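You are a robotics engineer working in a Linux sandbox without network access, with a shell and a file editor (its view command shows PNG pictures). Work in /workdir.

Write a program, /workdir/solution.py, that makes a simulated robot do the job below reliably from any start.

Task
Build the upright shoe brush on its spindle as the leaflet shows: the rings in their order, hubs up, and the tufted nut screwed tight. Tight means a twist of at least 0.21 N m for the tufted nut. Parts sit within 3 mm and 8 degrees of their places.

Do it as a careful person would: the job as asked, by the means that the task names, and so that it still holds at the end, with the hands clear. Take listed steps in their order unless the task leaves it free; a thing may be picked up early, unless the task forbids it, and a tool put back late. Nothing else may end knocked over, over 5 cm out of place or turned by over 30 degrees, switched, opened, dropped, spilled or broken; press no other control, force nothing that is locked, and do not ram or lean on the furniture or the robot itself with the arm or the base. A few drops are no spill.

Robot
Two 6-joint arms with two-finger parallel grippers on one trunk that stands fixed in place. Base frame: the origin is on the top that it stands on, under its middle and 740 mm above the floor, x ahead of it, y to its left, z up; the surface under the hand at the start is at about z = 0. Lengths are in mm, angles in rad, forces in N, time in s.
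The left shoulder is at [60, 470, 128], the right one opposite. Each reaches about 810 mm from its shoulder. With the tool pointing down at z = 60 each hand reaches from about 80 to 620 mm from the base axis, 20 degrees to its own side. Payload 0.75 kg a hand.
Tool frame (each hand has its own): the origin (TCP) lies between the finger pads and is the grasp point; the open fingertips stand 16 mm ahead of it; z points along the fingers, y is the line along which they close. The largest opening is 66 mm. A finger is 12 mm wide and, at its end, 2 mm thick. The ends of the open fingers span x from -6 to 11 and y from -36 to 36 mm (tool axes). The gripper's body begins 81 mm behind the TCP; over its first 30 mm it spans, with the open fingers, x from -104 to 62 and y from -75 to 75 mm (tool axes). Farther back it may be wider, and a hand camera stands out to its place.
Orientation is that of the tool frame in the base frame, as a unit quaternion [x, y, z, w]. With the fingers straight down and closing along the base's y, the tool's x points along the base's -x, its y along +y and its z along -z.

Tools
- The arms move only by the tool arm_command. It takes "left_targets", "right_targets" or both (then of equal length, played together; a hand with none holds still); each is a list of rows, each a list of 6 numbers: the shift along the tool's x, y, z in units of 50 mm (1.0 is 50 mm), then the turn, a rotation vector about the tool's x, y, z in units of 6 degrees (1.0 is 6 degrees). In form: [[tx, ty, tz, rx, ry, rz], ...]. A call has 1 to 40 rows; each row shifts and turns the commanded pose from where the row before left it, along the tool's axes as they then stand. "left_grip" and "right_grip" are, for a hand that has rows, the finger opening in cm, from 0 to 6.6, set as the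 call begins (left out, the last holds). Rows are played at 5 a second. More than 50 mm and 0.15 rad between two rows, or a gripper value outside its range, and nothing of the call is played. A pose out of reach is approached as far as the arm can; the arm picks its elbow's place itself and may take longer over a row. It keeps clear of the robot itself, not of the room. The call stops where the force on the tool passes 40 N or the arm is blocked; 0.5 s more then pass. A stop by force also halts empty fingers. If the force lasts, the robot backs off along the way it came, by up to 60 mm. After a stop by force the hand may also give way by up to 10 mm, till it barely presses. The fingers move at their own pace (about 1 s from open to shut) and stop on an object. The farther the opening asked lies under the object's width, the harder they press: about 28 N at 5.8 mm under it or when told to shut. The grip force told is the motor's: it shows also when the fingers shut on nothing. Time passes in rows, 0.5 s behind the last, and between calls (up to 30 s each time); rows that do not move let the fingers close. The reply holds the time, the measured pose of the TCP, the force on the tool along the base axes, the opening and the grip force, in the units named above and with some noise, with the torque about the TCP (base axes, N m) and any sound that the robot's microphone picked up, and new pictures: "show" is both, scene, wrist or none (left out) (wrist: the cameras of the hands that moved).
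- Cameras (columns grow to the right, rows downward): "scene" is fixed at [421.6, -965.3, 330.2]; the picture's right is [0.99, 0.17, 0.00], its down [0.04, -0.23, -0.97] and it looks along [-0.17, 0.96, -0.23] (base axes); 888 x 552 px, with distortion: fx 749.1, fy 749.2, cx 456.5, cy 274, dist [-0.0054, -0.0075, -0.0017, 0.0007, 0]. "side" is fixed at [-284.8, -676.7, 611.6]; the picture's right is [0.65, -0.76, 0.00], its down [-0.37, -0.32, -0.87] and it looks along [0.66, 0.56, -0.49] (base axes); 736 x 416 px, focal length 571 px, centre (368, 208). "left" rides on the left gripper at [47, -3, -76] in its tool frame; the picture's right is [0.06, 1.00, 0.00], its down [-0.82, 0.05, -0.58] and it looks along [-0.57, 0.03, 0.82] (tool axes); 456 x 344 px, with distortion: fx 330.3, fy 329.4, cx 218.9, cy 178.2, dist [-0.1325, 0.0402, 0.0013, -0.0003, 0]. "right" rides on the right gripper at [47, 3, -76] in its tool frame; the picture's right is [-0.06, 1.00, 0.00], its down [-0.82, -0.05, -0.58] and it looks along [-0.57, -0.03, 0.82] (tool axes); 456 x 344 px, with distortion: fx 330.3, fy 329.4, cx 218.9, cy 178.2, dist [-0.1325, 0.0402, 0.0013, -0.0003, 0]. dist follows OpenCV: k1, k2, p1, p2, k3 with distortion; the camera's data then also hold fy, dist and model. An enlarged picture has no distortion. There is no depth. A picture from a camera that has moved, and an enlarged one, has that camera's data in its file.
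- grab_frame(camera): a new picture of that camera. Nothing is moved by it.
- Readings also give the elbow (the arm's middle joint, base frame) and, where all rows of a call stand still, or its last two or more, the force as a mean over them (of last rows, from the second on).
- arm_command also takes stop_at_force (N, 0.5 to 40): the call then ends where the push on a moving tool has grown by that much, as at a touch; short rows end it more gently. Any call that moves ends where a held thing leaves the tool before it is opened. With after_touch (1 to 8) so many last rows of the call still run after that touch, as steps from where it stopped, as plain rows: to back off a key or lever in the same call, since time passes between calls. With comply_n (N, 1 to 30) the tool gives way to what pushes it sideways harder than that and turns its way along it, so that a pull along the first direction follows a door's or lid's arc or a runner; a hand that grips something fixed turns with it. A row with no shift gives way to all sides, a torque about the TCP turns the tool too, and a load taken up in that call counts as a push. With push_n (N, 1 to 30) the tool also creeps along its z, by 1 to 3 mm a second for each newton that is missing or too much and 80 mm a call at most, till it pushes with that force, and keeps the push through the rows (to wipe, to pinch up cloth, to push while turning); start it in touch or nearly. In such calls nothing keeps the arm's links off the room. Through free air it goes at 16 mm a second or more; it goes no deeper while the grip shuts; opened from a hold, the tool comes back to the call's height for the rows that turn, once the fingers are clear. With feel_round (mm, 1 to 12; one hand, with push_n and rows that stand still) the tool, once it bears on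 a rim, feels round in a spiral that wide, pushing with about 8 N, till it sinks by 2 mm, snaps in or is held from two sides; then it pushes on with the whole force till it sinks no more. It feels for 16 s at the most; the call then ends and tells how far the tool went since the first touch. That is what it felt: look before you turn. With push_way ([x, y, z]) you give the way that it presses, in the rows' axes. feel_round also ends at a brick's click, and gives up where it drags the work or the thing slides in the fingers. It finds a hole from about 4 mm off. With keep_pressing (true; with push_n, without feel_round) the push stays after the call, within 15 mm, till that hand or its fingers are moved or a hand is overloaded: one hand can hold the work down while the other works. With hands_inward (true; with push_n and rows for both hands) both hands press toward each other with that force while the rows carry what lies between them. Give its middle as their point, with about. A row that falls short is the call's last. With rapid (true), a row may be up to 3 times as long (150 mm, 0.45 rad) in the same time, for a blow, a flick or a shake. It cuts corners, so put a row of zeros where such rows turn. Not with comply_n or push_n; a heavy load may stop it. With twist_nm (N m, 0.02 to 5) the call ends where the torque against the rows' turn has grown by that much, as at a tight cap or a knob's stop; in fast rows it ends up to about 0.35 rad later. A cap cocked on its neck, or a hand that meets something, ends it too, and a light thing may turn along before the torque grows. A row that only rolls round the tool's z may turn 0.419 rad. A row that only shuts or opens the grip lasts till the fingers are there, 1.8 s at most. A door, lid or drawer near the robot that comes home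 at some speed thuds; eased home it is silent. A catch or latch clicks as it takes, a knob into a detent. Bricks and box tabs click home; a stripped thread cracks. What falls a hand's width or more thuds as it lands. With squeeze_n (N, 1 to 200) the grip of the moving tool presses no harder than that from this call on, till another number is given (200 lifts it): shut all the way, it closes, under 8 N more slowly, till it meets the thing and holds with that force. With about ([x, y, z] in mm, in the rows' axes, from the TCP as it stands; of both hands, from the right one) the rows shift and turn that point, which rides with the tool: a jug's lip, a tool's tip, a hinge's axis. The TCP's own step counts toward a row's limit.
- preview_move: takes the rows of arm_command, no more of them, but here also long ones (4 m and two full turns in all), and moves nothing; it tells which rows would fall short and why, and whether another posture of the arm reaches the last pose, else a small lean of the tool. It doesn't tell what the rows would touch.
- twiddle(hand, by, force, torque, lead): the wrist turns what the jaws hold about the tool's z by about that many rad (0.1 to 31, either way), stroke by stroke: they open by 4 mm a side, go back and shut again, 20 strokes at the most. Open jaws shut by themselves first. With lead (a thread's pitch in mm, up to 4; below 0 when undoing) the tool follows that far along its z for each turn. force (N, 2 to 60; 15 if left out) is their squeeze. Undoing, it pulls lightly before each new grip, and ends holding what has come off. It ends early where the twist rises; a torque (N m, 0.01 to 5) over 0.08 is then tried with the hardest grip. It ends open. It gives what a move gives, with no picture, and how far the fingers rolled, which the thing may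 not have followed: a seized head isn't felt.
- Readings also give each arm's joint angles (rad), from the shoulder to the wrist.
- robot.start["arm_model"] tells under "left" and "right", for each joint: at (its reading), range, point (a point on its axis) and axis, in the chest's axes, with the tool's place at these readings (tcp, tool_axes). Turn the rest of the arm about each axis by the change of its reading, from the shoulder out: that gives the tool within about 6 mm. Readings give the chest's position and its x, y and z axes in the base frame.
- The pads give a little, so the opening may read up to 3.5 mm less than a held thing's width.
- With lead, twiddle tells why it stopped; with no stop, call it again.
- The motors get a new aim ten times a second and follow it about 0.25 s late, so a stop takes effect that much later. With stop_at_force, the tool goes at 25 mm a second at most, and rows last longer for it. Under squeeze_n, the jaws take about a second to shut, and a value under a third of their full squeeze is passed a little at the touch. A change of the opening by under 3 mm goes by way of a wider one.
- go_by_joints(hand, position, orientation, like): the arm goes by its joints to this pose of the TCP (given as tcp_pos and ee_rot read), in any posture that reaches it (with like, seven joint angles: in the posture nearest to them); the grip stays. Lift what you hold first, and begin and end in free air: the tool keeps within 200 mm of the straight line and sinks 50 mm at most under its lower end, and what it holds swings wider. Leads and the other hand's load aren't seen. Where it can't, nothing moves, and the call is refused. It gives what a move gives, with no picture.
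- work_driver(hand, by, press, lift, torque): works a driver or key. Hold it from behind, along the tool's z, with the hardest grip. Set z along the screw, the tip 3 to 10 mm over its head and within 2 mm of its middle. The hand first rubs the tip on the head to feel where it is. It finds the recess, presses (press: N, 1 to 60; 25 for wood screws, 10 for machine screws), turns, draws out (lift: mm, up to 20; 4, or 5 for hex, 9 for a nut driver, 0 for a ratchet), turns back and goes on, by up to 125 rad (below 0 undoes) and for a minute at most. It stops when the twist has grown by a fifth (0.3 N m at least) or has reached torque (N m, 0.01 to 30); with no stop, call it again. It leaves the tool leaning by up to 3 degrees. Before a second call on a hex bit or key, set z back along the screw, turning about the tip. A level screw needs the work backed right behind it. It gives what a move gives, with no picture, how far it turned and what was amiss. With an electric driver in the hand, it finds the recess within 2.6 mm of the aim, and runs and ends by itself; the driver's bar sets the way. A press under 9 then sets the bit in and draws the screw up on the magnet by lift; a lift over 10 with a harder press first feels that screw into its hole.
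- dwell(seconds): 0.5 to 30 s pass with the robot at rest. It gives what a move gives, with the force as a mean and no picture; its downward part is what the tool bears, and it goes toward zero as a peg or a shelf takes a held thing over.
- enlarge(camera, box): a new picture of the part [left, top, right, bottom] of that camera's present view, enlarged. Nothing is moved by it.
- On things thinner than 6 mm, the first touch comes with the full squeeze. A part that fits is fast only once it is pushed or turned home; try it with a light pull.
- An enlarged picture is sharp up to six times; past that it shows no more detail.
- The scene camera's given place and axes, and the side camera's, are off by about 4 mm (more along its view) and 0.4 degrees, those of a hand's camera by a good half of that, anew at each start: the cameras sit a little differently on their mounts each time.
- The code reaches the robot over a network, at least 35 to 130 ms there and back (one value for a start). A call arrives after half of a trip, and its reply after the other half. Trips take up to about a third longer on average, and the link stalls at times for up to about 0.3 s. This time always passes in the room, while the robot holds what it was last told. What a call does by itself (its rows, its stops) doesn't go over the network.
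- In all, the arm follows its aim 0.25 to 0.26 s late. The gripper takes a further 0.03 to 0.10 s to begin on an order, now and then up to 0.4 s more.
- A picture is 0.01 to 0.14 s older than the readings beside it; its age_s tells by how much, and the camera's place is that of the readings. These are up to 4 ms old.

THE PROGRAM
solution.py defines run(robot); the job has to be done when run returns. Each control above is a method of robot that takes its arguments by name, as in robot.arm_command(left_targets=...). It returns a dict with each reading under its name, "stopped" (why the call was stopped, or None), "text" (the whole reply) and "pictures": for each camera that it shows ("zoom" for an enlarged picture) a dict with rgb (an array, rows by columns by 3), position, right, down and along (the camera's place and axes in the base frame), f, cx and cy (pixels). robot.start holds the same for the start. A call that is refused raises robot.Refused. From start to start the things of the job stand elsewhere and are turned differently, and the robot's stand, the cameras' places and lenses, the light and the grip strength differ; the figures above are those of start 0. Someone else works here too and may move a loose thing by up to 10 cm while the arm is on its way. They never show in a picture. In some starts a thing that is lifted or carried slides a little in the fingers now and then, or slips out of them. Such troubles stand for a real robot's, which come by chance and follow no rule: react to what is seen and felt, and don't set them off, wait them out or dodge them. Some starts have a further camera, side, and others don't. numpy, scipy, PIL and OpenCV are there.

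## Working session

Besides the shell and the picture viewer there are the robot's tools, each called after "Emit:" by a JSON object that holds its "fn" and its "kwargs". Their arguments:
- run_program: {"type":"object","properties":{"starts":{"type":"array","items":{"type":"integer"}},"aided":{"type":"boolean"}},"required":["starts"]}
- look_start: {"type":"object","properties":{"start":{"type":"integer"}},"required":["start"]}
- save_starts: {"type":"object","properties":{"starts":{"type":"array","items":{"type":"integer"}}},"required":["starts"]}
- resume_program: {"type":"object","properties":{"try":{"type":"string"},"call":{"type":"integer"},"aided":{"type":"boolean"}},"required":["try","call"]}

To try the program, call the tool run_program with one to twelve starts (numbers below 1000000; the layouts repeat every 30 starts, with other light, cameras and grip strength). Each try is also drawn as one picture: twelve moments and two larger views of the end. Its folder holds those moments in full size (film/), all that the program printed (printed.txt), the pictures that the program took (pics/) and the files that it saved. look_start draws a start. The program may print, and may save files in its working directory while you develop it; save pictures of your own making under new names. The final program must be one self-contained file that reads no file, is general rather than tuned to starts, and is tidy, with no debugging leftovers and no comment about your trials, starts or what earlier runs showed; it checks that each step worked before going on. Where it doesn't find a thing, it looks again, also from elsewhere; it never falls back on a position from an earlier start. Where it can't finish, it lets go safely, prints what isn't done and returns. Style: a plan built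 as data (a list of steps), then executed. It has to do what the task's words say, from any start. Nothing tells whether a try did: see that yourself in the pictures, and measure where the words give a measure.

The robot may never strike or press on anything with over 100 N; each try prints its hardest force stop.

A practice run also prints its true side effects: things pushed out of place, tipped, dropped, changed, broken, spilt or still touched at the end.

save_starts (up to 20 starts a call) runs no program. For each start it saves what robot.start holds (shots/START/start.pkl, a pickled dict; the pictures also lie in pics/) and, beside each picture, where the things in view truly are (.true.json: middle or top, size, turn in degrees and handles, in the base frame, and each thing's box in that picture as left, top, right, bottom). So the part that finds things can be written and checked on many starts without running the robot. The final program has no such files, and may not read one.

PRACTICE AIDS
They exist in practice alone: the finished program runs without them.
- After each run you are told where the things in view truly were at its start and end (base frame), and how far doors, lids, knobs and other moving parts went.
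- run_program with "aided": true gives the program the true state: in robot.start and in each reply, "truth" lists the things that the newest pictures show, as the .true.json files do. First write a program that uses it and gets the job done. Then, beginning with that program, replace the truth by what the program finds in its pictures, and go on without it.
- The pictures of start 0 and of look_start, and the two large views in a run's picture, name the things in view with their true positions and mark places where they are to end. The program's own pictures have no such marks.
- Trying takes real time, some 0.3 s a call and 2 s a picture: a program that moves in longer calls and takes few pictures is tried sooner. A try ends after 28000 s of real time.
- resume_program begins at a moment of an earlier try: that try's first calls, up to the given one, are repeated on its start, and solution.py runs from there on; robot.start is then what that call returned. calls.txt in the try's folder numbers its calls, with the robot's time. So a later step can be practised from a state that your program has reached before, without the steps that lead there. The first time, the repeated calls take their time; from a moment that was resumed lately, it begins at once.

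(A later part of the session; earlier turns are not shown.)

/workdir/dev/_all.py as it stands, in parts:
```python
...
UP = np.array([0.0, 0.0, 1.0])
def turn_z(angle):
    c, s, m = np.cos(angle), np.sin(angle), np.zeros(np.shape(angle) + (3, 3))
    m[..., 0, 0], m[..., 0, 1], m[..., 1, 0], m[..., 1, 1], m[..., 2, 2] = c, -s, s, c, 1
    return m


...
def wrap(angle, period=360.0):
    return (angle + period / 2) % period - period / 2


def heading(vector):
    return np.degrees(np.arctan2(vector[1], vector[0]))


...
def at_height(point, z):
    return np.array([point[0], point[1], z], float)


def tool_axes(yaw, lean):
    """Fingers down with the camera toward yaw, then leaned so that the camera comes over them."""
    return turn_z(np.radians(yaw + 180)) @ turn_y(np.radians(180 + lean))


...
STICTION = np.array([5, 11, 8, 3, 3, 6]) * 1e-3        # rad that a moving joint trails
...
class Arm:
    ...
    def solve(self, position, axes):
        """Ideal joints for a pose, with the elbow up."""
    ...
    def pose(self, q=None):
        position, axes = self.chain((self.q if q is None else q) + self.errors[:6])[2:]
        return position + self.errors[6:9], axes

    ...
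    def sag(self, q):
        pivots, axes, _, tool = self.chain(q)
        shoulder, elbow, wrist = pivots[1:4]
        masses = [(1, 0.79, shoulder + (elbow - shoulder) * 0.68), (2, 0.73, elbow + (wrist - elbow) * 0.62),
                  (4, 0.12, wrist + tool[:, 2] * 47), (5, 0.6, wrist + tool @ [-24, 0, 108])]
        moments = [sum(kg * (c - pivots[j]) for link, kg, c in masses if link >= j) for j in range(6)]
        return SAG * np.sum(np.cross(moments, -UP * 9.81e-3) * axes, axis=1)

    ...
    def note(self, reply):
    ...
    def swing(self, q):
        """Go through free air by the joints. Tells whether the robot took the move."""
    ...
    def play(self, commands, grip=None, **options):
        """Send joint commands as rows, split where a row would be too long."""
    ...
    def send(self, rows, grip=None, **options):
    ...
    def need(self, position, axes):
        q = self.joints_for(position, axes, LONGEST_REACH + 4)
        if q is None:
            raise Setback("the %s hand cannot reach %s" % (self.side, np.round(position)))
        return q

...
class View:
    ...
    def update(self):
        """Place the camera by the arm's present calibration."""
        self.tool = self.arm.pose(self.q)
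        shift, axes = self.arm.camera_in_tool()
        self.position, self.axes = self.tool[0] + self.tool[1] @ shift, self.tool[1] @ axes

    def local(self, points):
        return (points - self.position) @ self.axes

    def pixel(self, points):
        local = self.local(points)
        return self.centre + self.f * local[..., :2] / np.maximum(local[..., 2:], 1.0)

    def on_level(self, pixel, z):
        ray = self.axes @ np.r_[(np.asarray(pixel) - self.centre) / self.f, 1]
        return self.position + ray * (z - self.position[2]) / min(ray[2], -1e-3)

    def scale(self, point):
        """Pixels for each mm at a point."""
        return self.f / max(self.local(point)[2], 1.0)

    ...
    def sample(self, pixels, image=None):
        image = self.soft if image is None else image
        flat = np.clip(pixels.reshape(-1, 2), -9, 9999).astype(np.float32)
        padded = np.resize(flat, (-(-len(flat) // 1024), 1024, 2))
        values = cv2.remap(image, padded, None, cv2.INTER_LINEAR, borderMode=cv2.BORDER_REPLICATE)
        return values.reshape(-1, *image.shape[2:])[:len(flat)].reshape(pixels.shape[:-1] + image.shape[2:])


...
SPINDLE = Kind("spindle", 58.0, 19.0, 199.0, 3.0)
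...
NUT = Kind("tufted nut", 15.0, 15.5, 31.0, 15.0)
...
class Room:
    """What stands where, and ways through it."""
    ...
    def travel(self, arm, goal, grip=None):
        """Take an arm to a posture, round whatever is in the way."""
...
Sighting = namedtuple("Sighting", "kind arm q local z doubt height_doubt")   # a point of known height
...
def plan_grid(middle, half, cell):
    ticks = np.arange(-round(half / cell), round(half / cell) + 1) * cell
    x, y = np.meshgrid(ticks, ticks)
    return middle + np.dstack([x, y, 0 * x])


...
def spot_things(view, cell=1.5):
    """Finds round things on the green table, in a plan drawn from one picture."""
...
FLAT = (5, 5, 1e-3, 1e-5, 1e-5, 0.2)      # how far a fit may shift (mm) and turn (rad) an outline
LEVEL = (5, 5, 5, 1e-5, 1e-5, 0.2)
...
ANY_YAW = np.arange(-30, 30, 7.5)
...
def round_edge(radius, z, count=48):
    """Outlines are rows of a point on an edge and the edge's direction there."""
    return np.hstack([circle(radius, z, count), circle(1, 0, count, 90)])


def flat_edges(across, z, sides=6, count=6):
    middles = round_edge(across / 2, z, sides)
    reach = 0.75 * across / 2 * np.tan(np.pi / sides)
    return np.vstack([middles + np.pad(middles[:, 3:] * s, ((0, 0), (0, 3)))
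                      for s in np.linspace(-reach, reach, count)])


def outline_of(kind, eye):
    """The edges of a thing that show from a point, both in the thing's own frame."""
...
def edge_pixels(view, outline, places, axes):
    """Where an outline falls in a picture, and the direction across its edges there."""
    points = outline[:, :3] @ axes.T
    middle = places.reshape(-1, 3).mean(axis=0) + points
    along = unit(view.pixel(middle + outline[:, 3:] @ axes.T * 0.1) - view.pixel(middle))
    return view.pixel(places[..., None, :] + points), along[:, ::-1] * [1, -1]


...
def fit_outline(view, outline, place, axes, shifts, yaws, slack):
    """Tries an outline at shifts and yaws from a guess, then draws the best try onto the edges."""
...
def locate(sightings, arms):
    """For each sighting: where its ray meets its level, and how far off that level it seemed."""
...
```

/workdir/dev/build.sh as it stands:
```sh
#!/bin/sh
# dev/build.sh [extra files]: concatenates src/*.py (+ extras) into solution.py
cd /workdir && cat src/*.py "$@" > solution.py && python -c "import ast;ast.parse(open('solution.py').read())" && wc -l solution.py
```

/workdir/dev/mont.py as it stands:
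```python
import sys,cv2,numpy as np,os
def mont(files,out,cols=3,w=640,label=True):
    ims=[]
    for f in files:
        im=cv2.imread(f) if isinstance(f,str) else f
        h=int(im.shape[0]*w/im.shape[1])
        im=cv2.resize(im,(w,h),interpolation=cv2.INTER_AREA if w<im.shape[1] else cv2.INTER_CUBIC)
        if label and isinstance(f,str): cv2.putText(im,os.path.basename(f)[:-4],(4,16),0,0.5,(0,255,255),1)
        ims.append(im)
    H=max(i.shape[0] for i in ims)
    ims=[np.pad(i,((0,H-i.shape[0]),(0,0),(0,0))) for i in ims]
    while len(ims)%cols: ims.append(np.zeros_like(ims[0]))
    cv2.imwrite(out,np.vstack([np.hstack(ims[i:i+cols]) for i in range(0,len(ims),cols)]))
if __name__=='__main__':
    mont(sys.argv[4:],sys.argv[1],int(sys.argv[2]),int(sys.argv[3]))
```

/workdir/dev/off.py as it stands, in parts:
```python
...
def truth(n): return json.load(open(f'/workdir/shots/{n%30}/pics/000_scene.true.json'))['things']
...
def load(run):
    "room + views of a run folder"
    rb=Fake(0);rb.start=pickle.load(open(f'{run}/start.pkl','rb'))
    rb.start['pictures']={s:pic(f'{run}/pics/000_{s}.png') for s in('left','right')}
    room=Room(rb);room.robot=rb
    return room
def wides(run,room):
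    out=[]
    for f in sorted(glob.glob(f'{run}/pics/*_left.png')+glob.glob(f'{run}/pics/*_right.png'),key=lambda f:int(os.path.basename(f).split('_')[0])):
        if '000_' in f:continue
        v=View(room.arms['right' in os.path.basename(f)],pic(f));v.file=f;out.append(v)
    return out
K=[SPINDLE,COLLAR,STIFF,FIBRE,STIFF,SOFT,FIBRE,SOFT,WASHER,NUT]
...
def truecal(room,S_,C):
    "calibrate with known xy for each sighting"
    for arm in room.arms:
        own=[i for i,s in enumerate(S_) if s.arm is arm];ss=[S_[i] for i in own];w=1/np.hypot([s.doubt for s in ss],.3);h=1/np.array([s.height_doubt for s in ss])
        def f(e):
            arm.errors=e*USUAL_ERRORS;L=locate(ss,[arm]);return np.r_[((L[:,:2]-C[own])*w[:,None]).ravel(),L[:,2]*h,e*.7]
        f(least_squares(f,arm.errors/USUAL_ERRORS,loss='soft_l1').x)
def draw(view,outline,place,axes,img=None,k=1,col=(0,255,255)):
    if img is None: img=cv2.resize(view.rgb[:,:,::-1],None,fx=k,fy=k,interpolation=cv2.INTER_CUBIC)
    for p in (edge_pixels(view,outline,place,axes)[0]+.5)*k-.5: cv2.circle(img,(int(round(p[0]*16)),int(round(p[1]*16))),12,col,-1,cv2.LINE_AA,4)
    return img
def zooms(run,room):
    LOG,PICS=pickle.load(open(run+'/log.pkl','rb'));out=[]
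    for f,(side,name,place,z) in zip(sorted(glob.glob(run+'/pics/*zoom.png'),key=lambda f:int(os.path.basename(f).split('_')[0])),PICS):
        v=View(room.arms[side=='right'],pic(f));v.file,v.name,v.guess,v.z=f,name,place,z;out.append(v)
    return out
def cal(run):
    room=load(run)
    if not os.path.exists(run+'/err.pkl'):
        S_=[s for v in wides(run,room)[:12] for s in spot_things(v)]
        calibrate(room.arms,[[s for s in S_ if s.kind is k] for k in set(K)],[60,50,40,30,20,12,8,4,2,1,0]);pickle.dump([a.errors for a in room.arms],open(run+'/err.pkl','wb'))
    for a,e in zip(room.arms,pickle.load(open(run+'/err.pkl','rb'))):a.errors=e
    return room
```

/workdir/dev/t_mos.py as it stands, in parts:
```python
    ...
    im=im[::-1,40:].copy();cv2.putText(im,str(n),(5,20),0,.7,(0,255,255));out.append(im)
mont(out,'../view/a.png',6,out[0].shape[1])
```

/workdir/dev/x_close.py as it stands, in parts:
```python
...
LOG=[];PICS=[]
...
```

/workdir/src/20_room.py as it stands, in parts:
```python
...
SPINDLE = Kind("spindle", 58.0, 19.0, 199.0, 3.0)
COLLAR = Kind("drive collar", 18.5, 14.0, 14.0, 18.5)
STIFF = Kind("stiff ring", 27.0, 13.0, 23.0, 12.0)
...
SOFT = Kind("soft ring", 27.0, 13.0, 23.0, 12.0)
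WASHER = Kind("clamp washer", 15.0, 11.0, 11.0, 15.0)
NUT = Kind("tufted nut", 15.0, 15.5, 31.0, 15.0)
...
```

View /workdir/view/a.png

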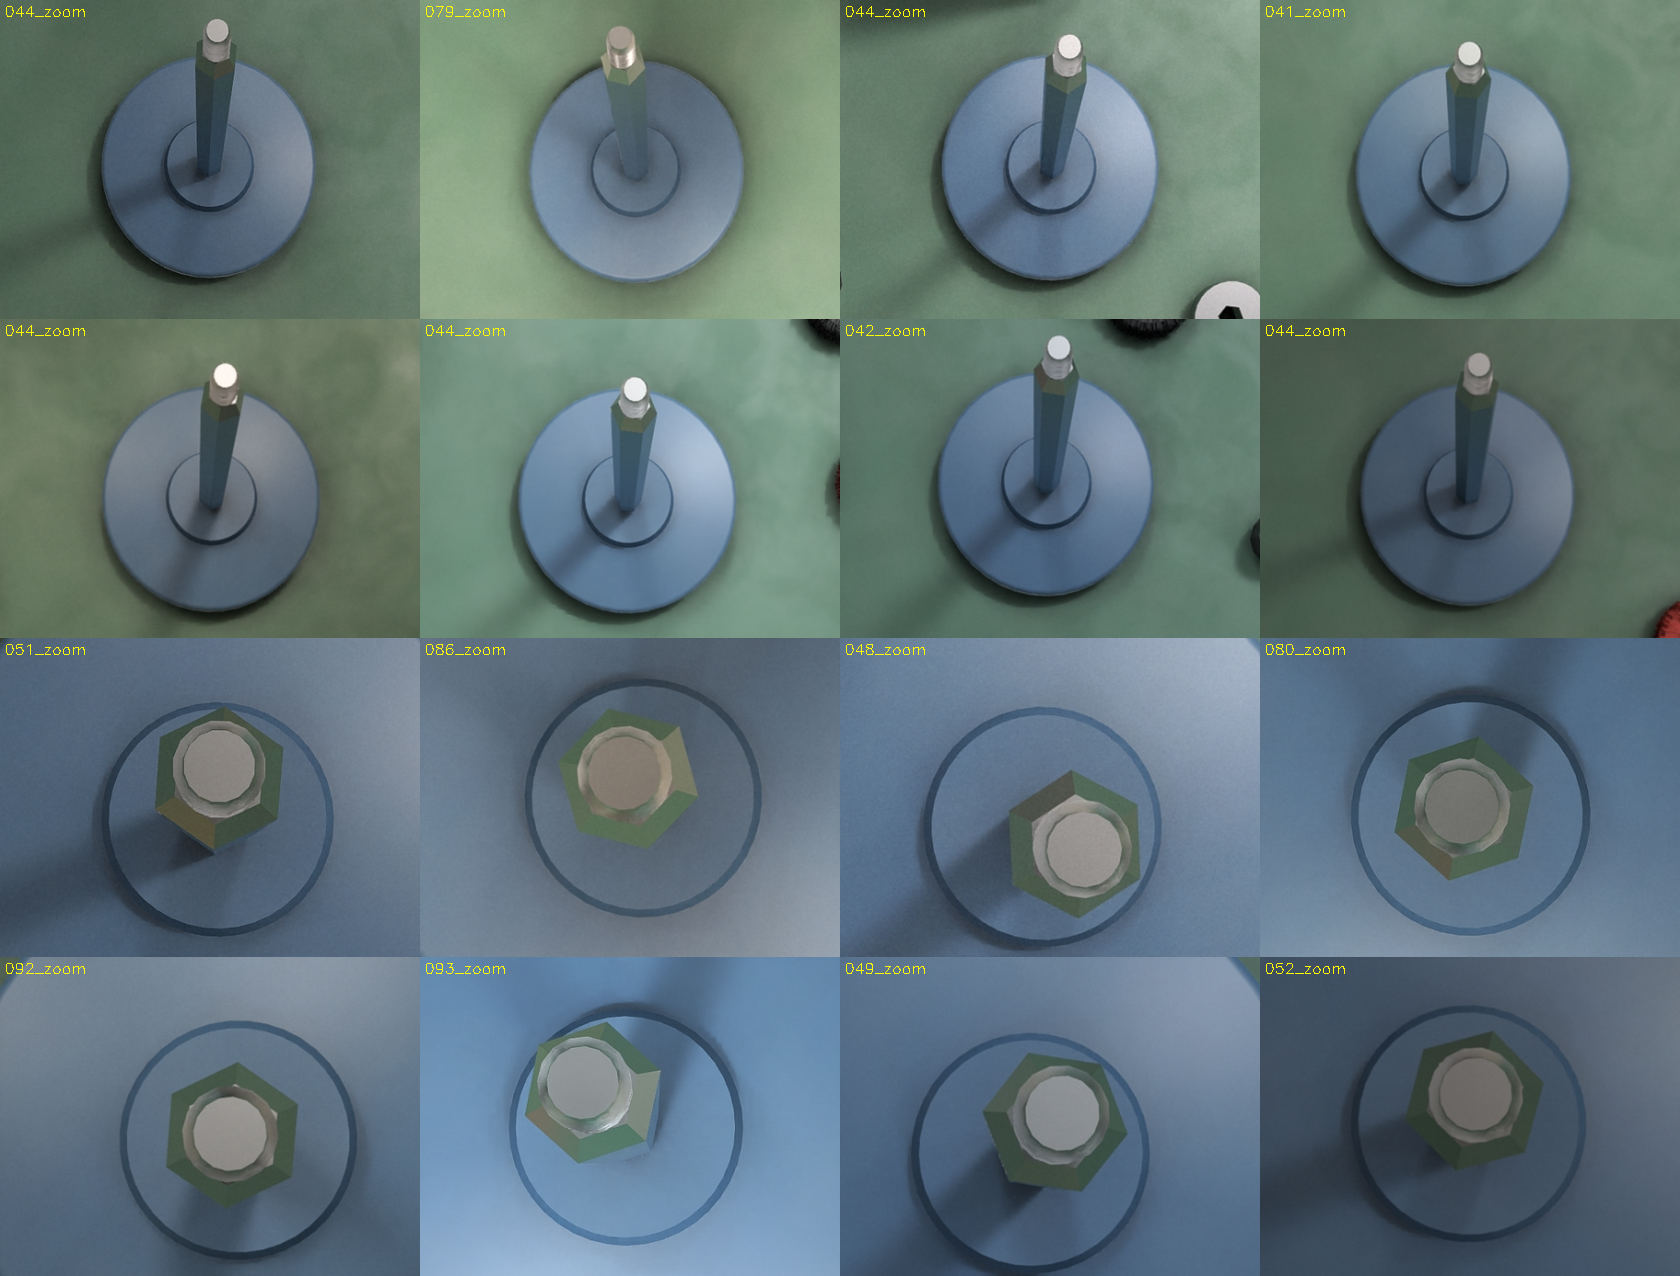

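```bash
cd /workdir/dev; cat > t_geo.py <<'E'
from off import *
KN={k.name:k for k in K}
rows=[];ims=[];SP=[]
for run in sorted(glob.glob('../runs/020_*')):
    n=int(run.split('start')[1]);T=truth(n);C=np.array([t['centre'][:2] for t in T[:10]])
    room=cal(run);Z=zooms(run,room);W=wides(run,room)
    S_=[s for v in W for s in spot_things(v) if s.kind not in(SPINDLE,NUT)]
    F=[]
    for v in Z:
        k=KN[v.name]
        if k is SPINDLE:continue
        o=outline_of(k,v.position-v.guess)
        f=fit_outline(v,o,v.guess,np.eye(3),plan_grid(0,9,2/v.scale(v.guess)),ANY_YAW if k is not NUT else(-10,0,10),LEVEL)
        if f.support<.75 or k is NUT:
            im=draw(v,o,f.place,f.axes);cv2.putText(im,'%d %.2f %.1f'%(n,f.support,f.place[2]),(5,25),0,.8,(255,255,0),2);ims.append(im)
        if f.support>.5:
            F.append((v,k,v.local(f.place+UP*k.height),v.axes.T@f.axes,f.support))
            if k is not NUT:S_.append(Sighting(k,v.arm,v.q,F[-1][2],k.height,.15,np.inf))
    i=norm(locate(S_,room.arms)[:,None,:2]-C,axis=-1).argmin(1);truecal(room,S_,C[i])
    pickle.dump([a.errors for a in room.arms],open(run+'/terr.pkl','wb'))
    for v,k,loc,ax,sup in F:
        v.update();P=v.position+v.axes@loc;j=norm(C-P[:2],axis=1).argmin();A=v.axes@ax
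        pl=at_height(v.on_level(v.pixel(P),k.height),0)
        def scan(fn,vals):
            out=[]
            for r in vals:
                px,ac=edge_pixels(v,fn(r),pl,A);out.append(np.median(norm(v.sample(px+ac*.5)-v.sample(px-ac*.5),axis=-1)))
            return vals[np.argmax(out)]
        r=scan(lambda r:round_edge(r,k.height),k.face+np.arange(-1,1,.02));b=scan(lambda r:flat_edges(r,k.height),np.arange(12.2,13.6,.02))
        rows.append((K.index(k),sup,P[2]-k.height,wrap(heading(A[:,0])-T[j]['yaw'],60 if k is not NUT else 30),r,b,*(P[:2]-C[j])))
R=np.array(rows)
for i in np.unique(R[:,0]):r=R[R[:,0]==i];print(K[int(i)].name,len(r),np.median(r[:,1:],axis=0),r[:,1:].std(0))
mont(ims,'../view/a.png',5,300)
E
python t_geo.py
```

```text
stiff ring 16 [ 0.91 -0.04 -0.17 11.96 12.63 -0.01 -0.04] [0.07 1.   0.39 0.09 0.15 0.14 0.21]
fibre ring 15 [ 0.97 -0.78  0.13 11.9  12.62 -0.05  0.03] [0.03 1.1  0.44 0.1  0.14 0.12 0.11]
soft ring 14 [ 0.95 -0.69 -0.18 11.95 12.68  0.03  0.07] [0.05 0.83 0.29 0.09 0.16 0.13 0.23]
tufted nut 5 [ 0.64 -0.32 14.1  14.44 12.94  0.69  0.58] [ 0.03  0.79 14.2   0.2   0.44  0.51  1.  ]
```

View /workdir/view/a.png

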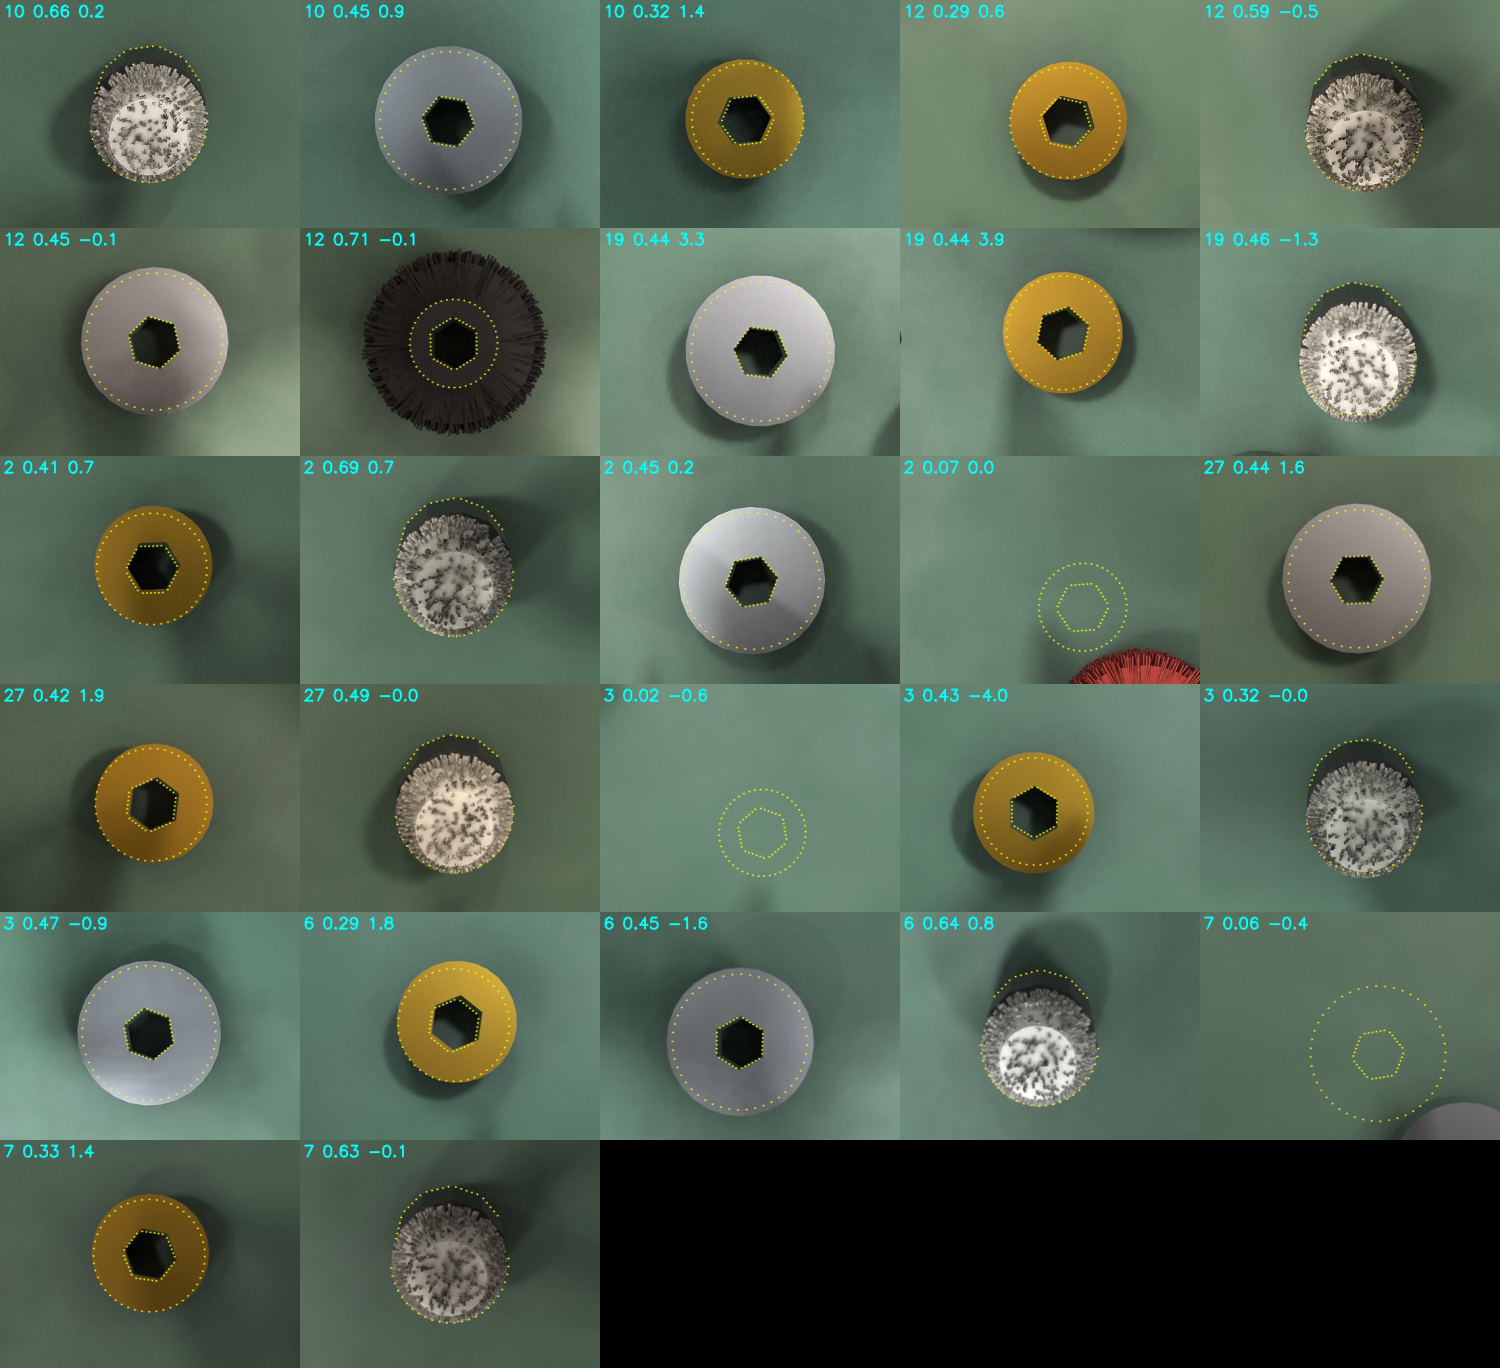

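```bash
cd /workdir; sed -i 's/"drive collar", 18.5, 14.0, 14.0, 18.5/"drive collar", 20.0, 14.0, 14.0, 20.0/; s/"clamp washer", 15.0, 11.0, 11.0, 15.0/"clamp washer", 16.0, 11.0, 11.0, 16.0/' src/20_room.py; cd dev; rm ../runs/020*/err.pkl; python t_geo.py; cat > t_geo2.py <<'E'
from off import *
acc={};cnt={}
rs=np.arange(15,62,.25);zs=np.arange(-4,34,.5);M=np.zeros((len(zs),len(rs)))
rs2=np.arange(2,8,.04);zs2=np.arange(170,203,.4);M2=np.zeros((len(zs2),len(rs2)));M3=M2.copy();M4=M2.copy();M5=M2.copy()
def strength(v,o,pl,A):
    px,ac=edge_pixels(v,o,pl,A);return np.minimum(norm(v.sample(px+ac*.5)-v.sample(px-ac*.5),axis=-1),9)**.5
for run in sorted(glob.glob('../runs/020_*')):
    n=int(run.split('start')[1]);T=truth(n);room=load(run)
    for a,e in zip(room.arms,pickle.load(open(run+'/terr.pkl','rb'))):a.errors=e
    c=at_height(T[0]['centre'],0);A=turn_z(np.radians(T[0]['yaw']))
    for v in zooms(run,room):
        if v.name!='spindle':continue
        f=fit_outline(v,round_edge(3,199,24),c,A,plan_grid(0,4,1/v.scale(c+UP*199)),[0],FLAT);print(n,v.z,f.place-c,round(f.support,2))
        if v.z==300:
            o=np.vstack([round_edge(r,z,48) for z in zs for r in rs]);M+=strength(v,o,f.place,A).reshape(len(zs),len(rs),-1).mean(-1)
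        o=np.vstack([round_edge(r,z,24) for z in zs2 for r in rs2]);m=strength(v,o,f.place,A).reshape(len(zs2),len(rs2),-1).mean(-1)
        h=flat_edges(2,1);o=np.vstack([h*[r,r,z,1,1,1] for z in zs2 for r in rs2]);m2=strength(v,o,f.place,A).reshape(len(zs2),len(rs2),-1).mean(-1)
        if v.z==225:M2+=m;M3+=m2
        else:M4+=m;M5+=m2
def peaks(M,rs,zs,k=4):
    D=cv2.dilate(M,np.ones((9,5)));i,j=np.nonzero(M==D);o=np.argsort(-M[i,j])[:k];print([(round(rs[b],2),round(zs[a],1),round(M[a,b],1)) for a,b in zip(i[o],j[o])])
peaks(M,rs,zs,6)
for m in(M2,M3,M4,M5):peaks(m,rs2,zs2)
mont([cv2.applyColorMap(np.uint8(255*(m-m.min())/np.ptp(m))[::-1],cv2.COLORMAP_JET) for m in(M,M2,M3,M4,M5)],'../view/a.png',3,500)
E
python t_geo2.py 2>&1 | sed 's/np.float64//g'
```

```text
drive collar 7 [ 0.99 -0.05 -0.15 20.   12.52  0.13 -0.05] [0.01 1.   0.24 0.16 0.09 0.23 0.18]
stiff ring 16 [ 0.91  0.19 -0.1  11.96 12.64  0.03 -0.04] [0.07 0.81 0.38 0.07 0.14 0.16 0.24]
fibre ring 15 [ 0.97 -0.59  0.17 11.92 12.62 -0.1  -0.  ] [0.03 0.74 0.38 0.08 0.15 0.18 0.13]
soft ring 14 [ 0.95 -0.62 -0.14 11.91 12.64 -0.01  0.08] [0.05 0.86 0.32 0.1  0.15 0.15 0.24]
clamp washer 8 [ 0.99 -0.32  0.41 15.96 12.55 -0.08  0.01] [0.01 0.94 0.19 0.13 0.11 0.12 0.22]
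tufted nut 4 [ 0.67 -0.03 14.34 14.17 12.79  0.23 -0.25] [ 0.04  0.91 12.59  0.09  0.36  0.45  0.48]
10 300 [ 0.52 -0.13  0.  ] 0.98
10 225 [ 0.53 -0.33 -0.  ] 0.97
12 300 [-1.11 -0.06  0.  ] 0.62
12 225 [-1.39  0.27 -0.  ] 0.79
19 300 [-0.41  0.99  0.  ] 0.99
19 225 [-0.86  1.81  0.  ] 0.89
19 300 [-1.08  1.14  0.  ] 0.62
2 300 [0.23 0.34 0.  ] 0.99
2 300 [ 1.26 -0.81 -0.  ] 0.78
2 225 [ 1.12 -0.6  -0.  ] 0.84
27 300 [0.61 0.92 0.  ] 0.99
27 300 [ 0.81 -0.63  0.  ] 0.99
27 225 [ 0.48 -0.25  0.  ] 0.98
27 275 [0.54 0.5  0.  ] 0.6
3 300 [-1.66  1.03  0.  ] 0.99
3 300 [-0.75 -0.31 -0.  ] 0.78
3 225 [-0.13 -0.43 -0.  ] 0.89
6 300 [ 1.77 -0.14  0.  ] 0.99
6 225 [ 2.04 -0.75 -0.  ] 0.98
6 300 [ 1.08 -0.21 -0.  ] 0.7
7 300 [-0.32  0.86  0.  ] 0.99
7 225 [-0.21  0.46 -0.  ] 0.89
[((57.25), (15.0), (10.1)), ((22.75), (26.5), (9.5)), ((15.0), (-1.0), (3.1)), ((15.0), (33.5), (3.0)), ((15.0), (14.0), (2.9)), ((15.0), (18.0), (2.9))]
[((3.0), (198.8), (8.3)), ((4.0), (196.8), (7.4)), ((4.04), (185.2), (5.0)), ((6.16), (180.4), (4.2))]
[((2.96), (198.8), (6.5)), ((6.04), (179.2), (5.7)), ((3.96), (196.0), (5.6)), ((4.08), (191.6), (5.5))]
[((3.04), (199.2), (17.2)), ((4.32), (187.6), (12.7)), ((2.96), (182.4), (11.8)), ((3.76), (196.8), (11.6))]
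[((2.92), (199.2), (16.3)), ((4.12), (187.2), (12.4)), ((2.84), (182.8), (11.4)), ((3.36), (184.4), (10.7))]
```

```bash
cd /workdir/dev; cat > t_log.py <<'E'
from off import *
for run in sorted(glob.glob('../runs/020_*')):
    room=load(run);LOG,_=pickle.load(open(run+'/log.pkl','rb'));seqs=[]
    X={a.side:[] for a in room.arms};last={}
    for l in LOG:
        arm=room.arms[l['side']=='right']
        if l['tag']=='goal':g=l['q'];seqs.append([]);continue
        if l['tag']=='settle':seqs[-1].append(norm(arm.pose(l['q'])[0]-arm.pose(g)[0]))
        if l['cmd'] is not None and l['side'] in last and l['tag']=='travel':X[l['side']].append(np.r_[l['q']-l['cmd']-arm.sag(l['q']),np.sign(l['q']-last[l['side']])])
        last[l['side']]=l['q']
    print(run[-7:],' | '.join(' '.join('%.1f'%e for e in s) for s in seqs))
    for s in X:
        x=np.array(X[s])[1:];o=[]
        for j in range(6):
            A=np.c_[np.ones(len(x)),-x[:,6+j]];c=np.linalg.lstsq(A,x[:,j],rcond=None)[0];o.append((*c,(x[:,j]-A@c).std()))
        print('    ',s,'bias/stiction/sd',*np.round(np.array(o).T*1000))
E
python t_log.py
```

```text
start10 2.9 1.0 1.3 1.2 | 3.2 2.9 1.4 1.8 | 4.1 3.3 0.9 1.3 | 2.9 2.4 3.3 0.7 | 1.4 0.7 2.2 0.9 | 1.9 0.8 2.1 2.0 | 0.4 | 1.2 2.5 1.3 1.1 | 1.1 1.2 1.7 1.2 | 1.4 1.7 1.4 1.3 | 3.8 5.4 3.7 1.4
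     left bias/stiction/sd [-2. -7. -2.  2.  3. -8.] [2. 1. 7. 1. 5. 4.] [ 7.  6.  6.  9.  4. 13.]
     right bias/stiction/sd [ 2. -6. -5.  1.  2.  2.] [ 1.  2.  3.  1.  1. -1.] [4. 9. 7. 0. 4. 2.]
start12 2.9 1.3 5.2 1.5 | 1.5 1.0 1.3 1.4 | 3.1 1.1 | 3.2 0.7 1.6 0.4 | 1.3 1.8 1.6 0.9 | 1.2 1.6 2.0 1.2 | 1.9 1.4 2.4 1.7 | 3.1 0.6 | 1.7 1.1 | 4.9 2.6 1.7 1.2 | 2.2 0.2
     left bias/stiction/sd [-0. -6.  1. -0. -1. -3.] [ 7. 15.  7.  0.  3.  8.] [3. 2. 6. 1. 2. 6.]
     right bias/stiction/sd [-1. -3.  4.  7. -6. -7.] [ 1.  5. 10. -1. -3. -1.] [ 3.  5.  9. 11.  6. 14.]
start19 1.6 1.3 0.7 0.5 | 1.1 | 1.4 0.4 | 1.0 0.8 0.4 | 1.4 0.9 0.9 | 0.9 0.4 | 1.5 1.7 1.0 0.5 | 1.8 0.2 | 1.3 | 0.9 | 1.3 0.3 | 2.1 1.4 1.6 0.7
     left bias/stiction/sd [-1. -9. -2.  1.  2. -3.] [2. 4. 6. 2. 0. 4.] [4. 9. 6. 3. 3. 4.]
     right bias/stiction/sd [ 3. -4.  2.  3.  0.  1.] [ 5. 12. 11.  0.  2.  2.] [3. 3. 4. 2. 3. 5.]
_start2 0.7 | 1.3 1.2 0.5 | 1.9 1.8 0.6 0.5 | 0.5 | 1.3 1.2 0.5 | 1.6 0.3 | 1.4 0.7 0.7 | 1.1 | 0.7 | 1.5 1.1 1.1 0.7 | 0.8 0.5 | 0.9 1.0
     left bias/stiction/sd [ 4. -8.  1.  2.  1. -3.] [-2.  4.  8.  2.  1.  5.] [2. 6. 1. 3. 2. 7.]
     right bias/stiction/sd [ 0. -8.  1. -1.  0.  2.] [3. 4. 9. 2. 2. 5.] [2. 6. 1. 2. 2. 6.]
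start27 3.4 4.7 2.9 1.1 | 2.4 0.8 | 2.9 1.3 0.9 0.7 | 1.5 0.4 | 2.8 0.4 | 1.0 | 1.1 0.5 | 2.7 0.8 0.8 | 1.8 0.8 | 1.2 1.6 0.4 | 1.3 0.4 | 1.3 2.9 0.3 | 0.4
     left bias/stiction/sd [-5. -8.  4.  4. -1. -9.] [ 8.  7. 13.  4.  3.  9.] [2. 5. 3. 5. 6. 6.]
     right bias/stiction/sd [ 1. -1. -8.  2.  0. -2.] [5. 9. 0. 0. 1. 6.] [3. 2. 7. 2. 6. 1.]
_start3 1.5 2.0 1.8 0.9 | 2.4 1.2 1.6 1.0 | 4.1 3.4 3.3 1.0 | 1.2 2.3 1.8 1.4 | 2.1 1.8 2.0 2.3 | 0.6 | 1.3 1.6 2.3 1.5 | 1.5 1.6 1.7 1.0 | 1.2 1.5 1.9 1.0 | 2.8 1.4 1.5 2.0 | 2.2 0.9 2.1 1.5 | 2.6 1.7 2.6 0.7
     left bias/stiction/sd [ 1. -6.  0. -3. -2.  6.] [-1.  4. 10. -2. -1. -2.] [5. 6. 6. 6. 9. 8.]
     right bias/stiction/sd [-3. -6.  3. -2. -6. -1.] [1. 2. 9. 4. 7. 7.] [ 4. 11.  6.  4.  7.  7.]
_start6 2.7 0.3 | 2.6 1.8 1.4 1.0 | 3.8 1.6 0.7 | 1.2 1.1 0.6 0.6 | 2.3 0.9 0.5 | 1.3 0.9 1.2 1.4 | 1.7 0.7 1.1 0.7 | 3.8 2.3 0.6 | 2.5 1.1 0.8 1.2 | 2.1 1.1 0.7 | 1.8 3.0 0.8 1.1
     left bias/stiction/sd [-2. -8.  3. -3. -5.  4.] [ 4.  6. 10.  1.  3.  3.] [ 5.  5. 12.  3.  6.  5.]
     right bias/stiction/sd [-2. -3.  5.  5. -4. -8.] [ 8. 12. 10.  6.  1. 11.] [ 6.  3.  2.  8.  2. 12.]
_start7 1.7 2.6 1.9 1.3 | 3.0 1.7 2.5 1.2 | 2.3 1.1 2.0 2.5 | 1.0 1.5 0.9 3.2 | 1.1 | 2.4 2.4 5.4 2.9 | 1.8 0.7 | 0.9 | 2.4 1.8 2.0 2.5 | 1.2 1.8 0.4 | 2.8 2.1 1.1 3.0
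     left bias/stiction/sd [  0. -14.   9.   3.  -6.  -2.] [4. 6. 5. 2. 2. 1.] [ 7. 14. 20.  4. 12.  5.]
     right bias/stiction/sd [ 1. -7.  3. -0. -0. -3.] [ 2. 17. 15.  3.  3. 10.] [6. 2. 5. 2. 1. 0.]
```

```bash
cd /workdir/dev; python - <<'E'
from off import *
run='../runs/020_start7'
room=load(run);LOG,_=pickle.load(open(run+'/log.pkl','rb'));arm=room.arms[0];g=None
I=lambda x:np.round(x*1000).astype(int)
for l in [l for l in LOG if l['side']=='left'][1:44]:
    if l['tag']=='goal':g=l['q'];continue
    if l['tag']=='travel':print('T',l['n'],l['q'],I(l['q']-l['cmd']-arm.sag(l['q'])))
    else:print('     cmd',I(l['cmd']+arm.sag(g)-g),' q',I(l['q']-g))
E
```

```text
Traceback (most recent call last):
  File "<stdin>", line 8, in <module>
  File "/workdir/dev/_all.py", line 156, in sag
    pivots, axes, _, tool = self.chain(q)
                            ~~~~~~~~~~^^^
  File "/workdir/dev/_all.py", line 112, in chain
    waist = turn_z(self.sign * q[..., 0])
                               ~^^^^^^^^
TypeError: 'NoneType' object is not subscriptable
```

```bash
cd /workdir/dev; python - <<'E'
from off import *
run='../runs/020_start7'
room=load(run);LOG,_=pickle.load(open(run+'/log.pkl','rb'));arm=room.arms[0];g=None
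I=lambda x:np.round(x*1000).astype(int)
for l in [l for l in LOG if l['side']=='left'][1:44]:
    if l['tag']=='goal':g=l['q'];continue
    if l['tag']!='settle':print('T',l['n'],l['q'],I(l['q']-l['cmd']-arm.sag(l['q'])))
    else:print('     cmd',I(l['cmd']+arm.sag(g)-g),' q',I(l['q']-g))
E
```

```text
T 22 [ 0.73 -0.23  1.53 -0.24  1.7  -2.11] [ 2  5 -1 -2 -3 11]
T 2 [ 0.73 -0.22  1.53 -0.23  1.71 -2.12] [ 0 -5  8  1  0  1]
T 4 [ 1.11 -0.46  1.73 -0.27  1.83 -1.76] [-11   9  -7   3  -5 -12]
T 17 [0.83 0.14 1.11 0.04 2.15 0.14] [  2 -11  11  -3  -6 -11]
T 7 [1.01 0.38 0.75 0.26 2.14 1.14] [-4 -7 -2 -1  5 -3]
T 8 [ 0.44 -0.16  1.47  0.13  2.06  0.49] [-3 11 -5  2 -5  1]
T 3 [ 0.37 -0.33  1.62  0.1   2.09  0.41] [  7  12 -17  -2  -1   5]
T 17 [0.58 0.25 1.03 0.26 1.4  2.73] [-6 -8  6 -1 -2 -8]
     cmd [  5 -11   8   3  -3  -6]  q [-3  4 -5  3  0 -4]
     cmd [  8 -15  13   0  -3  -3]  q [ 7 -6  8 -6 -5  8]
     cmd [  4 -11   8   4   0  -7]  q [-3 -1  7  2 -1 -9]
     cmd [  5 -10   4   3   0  -2]  q [-4  3 -3  5  1 -1]
T 4 [0.64 0.47 0.95 0.24 1.26 2.76] [ -9  -3  -7  13  13 -13]
     cmd [  5 -11   8   3  -3  -6]  q [ 3  9 -8 -4  1  2]
     cmd [  2 -19  15   6  -4  -8]  q [ -3 -11  16   7 -11  -8]
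     cmd [  4 -13   6   2   2  -3]  q [ 1 -8  8 -3 -1  0]
     cmd [ 3 -8  1  4  3 -3]  q [ 0 -3  6  2 -2  4]
T 11 [1.16 0.22 1.94 0.25 0.49 2.79] [  1   6  11   1 -17  -4]
     cmd [ 5 11  8  3 -3 -6]  q [ -1  -6  13   6 -10  -6]
     cmd [ 6 17 -4 -2  6 -1]  q [ 2  0 -2 -2  1  0]
     cmd [ 5 17 -3 -1  6 -1]  q [ 0  6 -7  5  1 -8]
     cmd [ 5 13  1 -4  5  4]  q [ 6  2 -5 -7  1 11]
T 14 [0.34 0.28 1.8  0.32 0.59 2.63] [  2 -11  -5  -2   1   0]
     cmd [ 5 11  8  3 -3 -6]  q [  0  -4   9   4 -11  -4]
     cmd [ 5 14 -1 -1  7 -2]  q [ -1   5  -5  10   2 -14]
     cmd [ 6 11  2 -7  6  6]  q [ 1 -2  4 -5 -2  7]
     cmd [ 5 12  0 -3  7  2]  q [-3 -2 -9 -2 11 -2]
T 33 [ 1.28  0.09  2.08 -0.01  1.44 -0.05] [-11 -12  -4  -1  -2  -3]
     cmd [ 5 11  8 -3 -3  6]  q [-5  2 -5  3  6 -2]
T 8 [ 1.    0.88  0.75 -0.15  1.94 -0.38] [ -7 -45  63   4 -28  -1]
     cmd [ 5 11  8  3 -3  6]  q [ -2 -11  14  -1  -8  -1]
     cmd [ 7 21 -4  4  4  7]  q [ 4  2 -7  0  6  3]
     cmd [ 5 20  0  4  1  5]  q [  2  -6  29   1 -17   6]
     cmd [  3  24 -12   3  11   2]  q [ 0  8 -4  4 11 -2]
T 15 [ 0.51  0.42  1.62 -0.04  1.57 -0.12] [  5 -19   1   7   1  -2]
     cmd [ 5 11  8  3 -3  6]  q [ 3 -5  5  3 -3  6]
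```

```bash
cd /workdir; cat > dev/x_noise.py <<'E'

def run(robot):
    np.set_printoptions(precision=1,suppress=True,linewidth=200)
    out=open('out.txt','w')
    room=Room(robot);arm=room.arms[0]
    arm.play([arm.q+np.array([0,-.3,0,0,.15,0])*s for s in (.33,.66,1)]);arm.aim=None
    P,R=np.array([400,250,250.]),tool_axes(10,28);q=arm.need(P,R);room.travel(arm,q)
    def show(tag): print(tag,arm.pose()[0]-P,np.round((arm.q-q)*1000,1),file=out)
    way=np.where(arm.solve(P-UP*5,R)-arm.solve(P,R)<-1e-5,-1,1);c=q-arm.sag(q)+STICTION*way;b=c-way*(2*STICTION+.006)
    for i in range(6):arm.play([b,b,c]);show('same')
    for i in range(4):arm.send([[0.]*6]);show('zero')
    for i in range(2):arm.note(robot.dwell(seconds=1));show('dwell')
    for i in range(6):arm.play([b,b,b]+[b+(c-b)*s for s in(.4,.7,.9,1,1)]);show('slow')
    for i in range(12):c=c+way*STICTION*.15;arm.play([c]);show('creep')
    for i in range(5):
        arm.play([c-way*.03]);arm.swing(c+arm.sag(q));show('swing')
    for i in range(10):
        c=c+(q-arm.q)*.7;arm.play([c]);show('integ')
    out.close()
E
dev/build.sh dev/x_noise.py
```

```text
736 solution.py
```

Emit:
{"fn": "run_program", "kwargs": {"starts": [7], "aided": true}}

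```text
start 7: the program ran to its end; ended at 62 s after 53 calls; force stops 0; side effects: none; picture: runs/021_start7/film.png
truly, at the start (base frame, mm): brush spindle middle [499.0, 84.0, 100.0], turned -42.0 degrees; drive collar middle [228.0, 22.0, 7.0], turned -63.0 degrees; stiff brush ring middle [318.0, -113.0, 12.0], turned -30.0 degrees; fibre brush ring middle [132.0, 246.0, 12.0], turned -51.0 degrees; stiff brush ring middle [517.0, 263.0, 12.0], turned 94.0 degrees; soft brush ring middle [410.0, -71.0, 12.0], turned -106.0 degrees; fibre brush ring middle [302.0, -323.0, 12.0], turned -112.0 degrees; soft brush ring middle [344.0, 78.0, 12.0], turned 109.0 degrees; clamp washer middle [373.0, 311.0, 6.0], turned 132.0 degrees; tufted nut middle [365.0, 223.0, 16.0], turned 80.0 degrees; leaflet middle [585.0, -279.0, 133.0], turned -98.0 degrees
truly, at the end (base frame, mm): brush spindle middle [499.0, 84.0, 100.0], turned -42.0 degrees; drive collar middle [228.0, 22.0, 7.0], turned -63.0 degrees; stiff brush ring middle [318.0, -113.0, 12.0], turned -30.0 degrees; fibre brush ring middle [132.0, 246.0, 12.0], turned -51.0 degrees; stiff brush ring middle [517.0, 263.0, 12.0], turned 94.0 degrees; soft brush ring middle [410.0, -71.0, 12.0], turned -106.0 degrees; fibre brush ring middle [302.0, -323.0, 12.0], turned -112.0 degrees; soft brush ring middle [344.0, 78.0, 12.0], turned 109.0 degrees; clamp washer middle [373.0, 311.0, 6.0], turned 132.0 degrees; tufted nut middle [365.0, 223.0, 16.0], turned 80.0 degrees; leaflet middle [585.0, -279.0, 133.0], turned -98.0 degrees
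```

```bash
cd /workdir; cat runs/021_start7/out.txt
```

```text
same [ 1.  -0.1  0.5] [-1.5 -0.6  0.2 -0.8 -5.3  2.7]
same [-0.3 -2.   1.1] [ 6.4  2.3 -5.  -4.9  2.6  7.1]
same [0.8 0.5 1.4] [-2.2 -0.5 -3.5 -0.   0.8  1.9]
same [0.4 0.1 0.3] [ 0.3 -3.1  4.4 -3.6 -7.1 -0.5]
same [-0.6  0.9  0.6] [-0.2 -2.7  1.1 -0.6  2.7 -2.2]
same [ 0.4  0.5 -0.9] [-1.4  0.7  2.2 -0.8 -2.  -1.5]
zero [ 0.5  0.5 -1.1] [-1.6  0.9  2.6 -0.8 -2.6 -1.4]
zero [ 0.5  0.5 -1.2] [-1.6  0.9  3.  -0.9 -2.9 -1.3]
zero [ 0.4  0.5 -1.2] [-1.4  0.7  3.2 -0.9 -2.9 -1.1]
zero [ 0.4  0.5 -1.3] [-0.6  1.6  2.5 -2.4 -1.3 -0.4]
dwell [ 0.5  0.5 -1.5] [-0.8  1.9  2.9 -2.4 -1.9 -0.3]
dwell [ 0.4  0.5 -1.7] [-0.6  1.7  3.8 -2.6 -2.5  0.2]
slow [ 0.4 -0.6 -1.1] [ 1.3  1.6  2.5 -2.7 -4.5  4.6]
slow [ 0.7 -0.3 -0.1] [ 1.6  1.8 -0.4 -5.3 -1.6  4.1]
slow [ 0.7 -0.5 -3. ] [ 0.3  5.8  2.8 -1.8 -3.4  3.9]
slow [ 0.5 -1.5  0.1] [ 2.   0.6  0.2 -1.2 -6.3  0.6]
slow [ 0.2 -0.8 -1.2] [ 0.5 -0.6  5.3  0.1 -8.9  2.3]
slow [ 0.1 -0.4 -2.1] [ 0.6  3.1  2.9 -0.3 -2.4  3.1]
creep [ 0.1 -0.9 -3.3] [ 0.7  4.8  4.3  1.1 -4.5  2.1]
creep [ 0.4 -1.3 -3.7] [ 0.2  5.5  4.8  2.3 -7.3  2.2]
creep [ 0.7 -1.3 -5.1] [ 0.3  9.   5.   1.  -6.3  3.1]
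creep [ 0.8 -1.4 -5.5] [ 0.4  9.5  5.7  0.8 -7.5  3.6]
creep [ 0.8 -1.5 -8.1] [ 3.2 13.4 10.2 -5.4 -8.7  5.4]
creep [ 0.8 -1.4 -8.2] [ 3.9 14.4  9.4 -7.1 -6.7  8. ]
creep [ -0.8  -2.  -10.2] [ 8.1 14.1 15.8 -8.  -7.6 13.6]
creep [ -0.8  -1.9 -10.4] [ 8.6 14.9 15.6 -9.4 -6.4 14.3]
creep [ -1.   -1.9 -11.8] [  9.   14.6  20.6 -10.1 -10.5  16.7]
creep [ -1.   -2.  -12.5] [  8.2  15.1  21.7  -8.1 -12.1  12.1]
creep [ -0.7  -2.4 -12.8] [  8.4  16.8  20.8  -8.2 -12.7  12.6]
creep [ -0.5  -2.2 -14.2] [  8.3  19.7  21.6  -9.5 -11.9  13.3]
swing [ -0.5  -3.8 -12.3] [ 8.1 20.2 13.9 -2.2 -9.9 11.9]
swing [ -0.8  -3.9 -12.5] [ 9.7 20.7 14.  -3.9 -8.3 13.6]
swing [ -0.8  -3.8 -12.7] [ 10.3  20.   16.   -6.1 -10.1  17.3]
swing [ -0.8  -3.8 -12.3] [10.4 22.  11.9 -5.6 -4.9 17.8]
swing [ -0.8  -3.4 -12.2] [ 7.  19.4 13.7  0.3 -8.2  9.6]
integ [ -0.5  -3.1 -12.3] [ 7.4 21.3 12.2 -2.8 -5.4 10.2]
integ [-1.1 -0.2 -7.1] [ 4.8  8.6 11.8 -5.8 -0.6  4.5]
integ [ 0.2 -0.7 -3.6] [ 3.5  8.9  0.9 -5.4  2.8  0.4]
integ [-0.2 -1.1 -0.6] [ 2.3  3.3 -2.4  0.3  2.1 -1.2]
integ [-0.1 -0.4  0.7] [ 1.   0.7 -3.2  0.2  2.8  0.6]
integ [ 0.  -0.3  1.1] [ 1.5 -0.2 -2.8 -1.9  2.1  1.8]
integ [ 0.6 -0.3  1.4] [ 0.3 -0.5 -2.9 -1.9 -0.8  1.1]
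integ [ 1.  -0.7  3.4] [-1.1 -4.  -4.5  0.9 -5.1 -0.9]
integ [ 0.2 -0.7  2.3] [-1.  -4.4 -1.6  3.7 -5.  -0.8]
integ [-0.4 -0.5  1.5] [-0.2 -4.5  0.7  3.6 -3.9  0.2]
```

```bash
cd /workdir; sed -n '1,6p;33,46p' runs/021_start7/calls.txt | cut -c1-120; cat > dev/x_noise.py <<'E'

def run(robot):
    np.set_printoptions(precision=1,suppress=True,linewidth=200)
    out=open('out.txt','w')
    room=Room(robot);arm=room.arms[0]
    arm.play([arm.q+np.array([0,-.3,0,0,.15,0])*s for s in (.33,.66,1)]);arm.aim=None
    T=[0]
    _n=arm.note
    def note(r):T[0]=r['time_s'];return _n(r)
    arm.note=note
    for P,R in [(np.array([380,200,270.]),tool_axes(-10,28)),(np.array([250,300,270.]),tool_axes(120,0))]:
        q=arm.need(P,R);room.travel(arm,q)
        way=np.where(arm.solve(P-UP*5,R)-arm.solve(P,R)<-1e-5,-1,1);lead=STICTION*way
        for i in range(5):
            arm.swing(q+lead-way*(2*STICTION+.008));ok=arm.swing(q+lead);print('settle',ok,T[0],arm.pose()[0]-P,np.round((arm.q-q)*1000,1),file=out)
            lead=lead+(q-arm.q)*(.9 if i==0 else .6)
        for i in range(1,7):
            q=arm.need(P-UP*15*i,R);ok=arm.swing(q+lead);print('down',ok,T[0],arm.pose()[0]-P+UP*15*i,np.round((arm.q-q)*1000,1),file=out)
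    out.close()
E
dev/build.sh dev/x_noise.py
```

```text
1 1.2 s arm_command
2 2.1 s go_by_joints
3 7.5 s arm_command
4 8.8 s arm_command
5 10.0 s arm_command
6 11.3 s arm_command
33 45.2 s arm_command
34 46.0 s arm_command
35 46.9 s go_by_joints
36 47.7 s arm_command
37 48.6 s go_by_joints
38 49.4 s arm_command
39 50.3 s go_by_joints
40 51.1 s arm_command
41 52.1 s go_by_joints
42 52.9 s arm_command
43 53.7 s go_by_joints
44 54.6 s arm_command
45 55.4 s arm_command
46 56.2 s arm_command
736 solution.py
```

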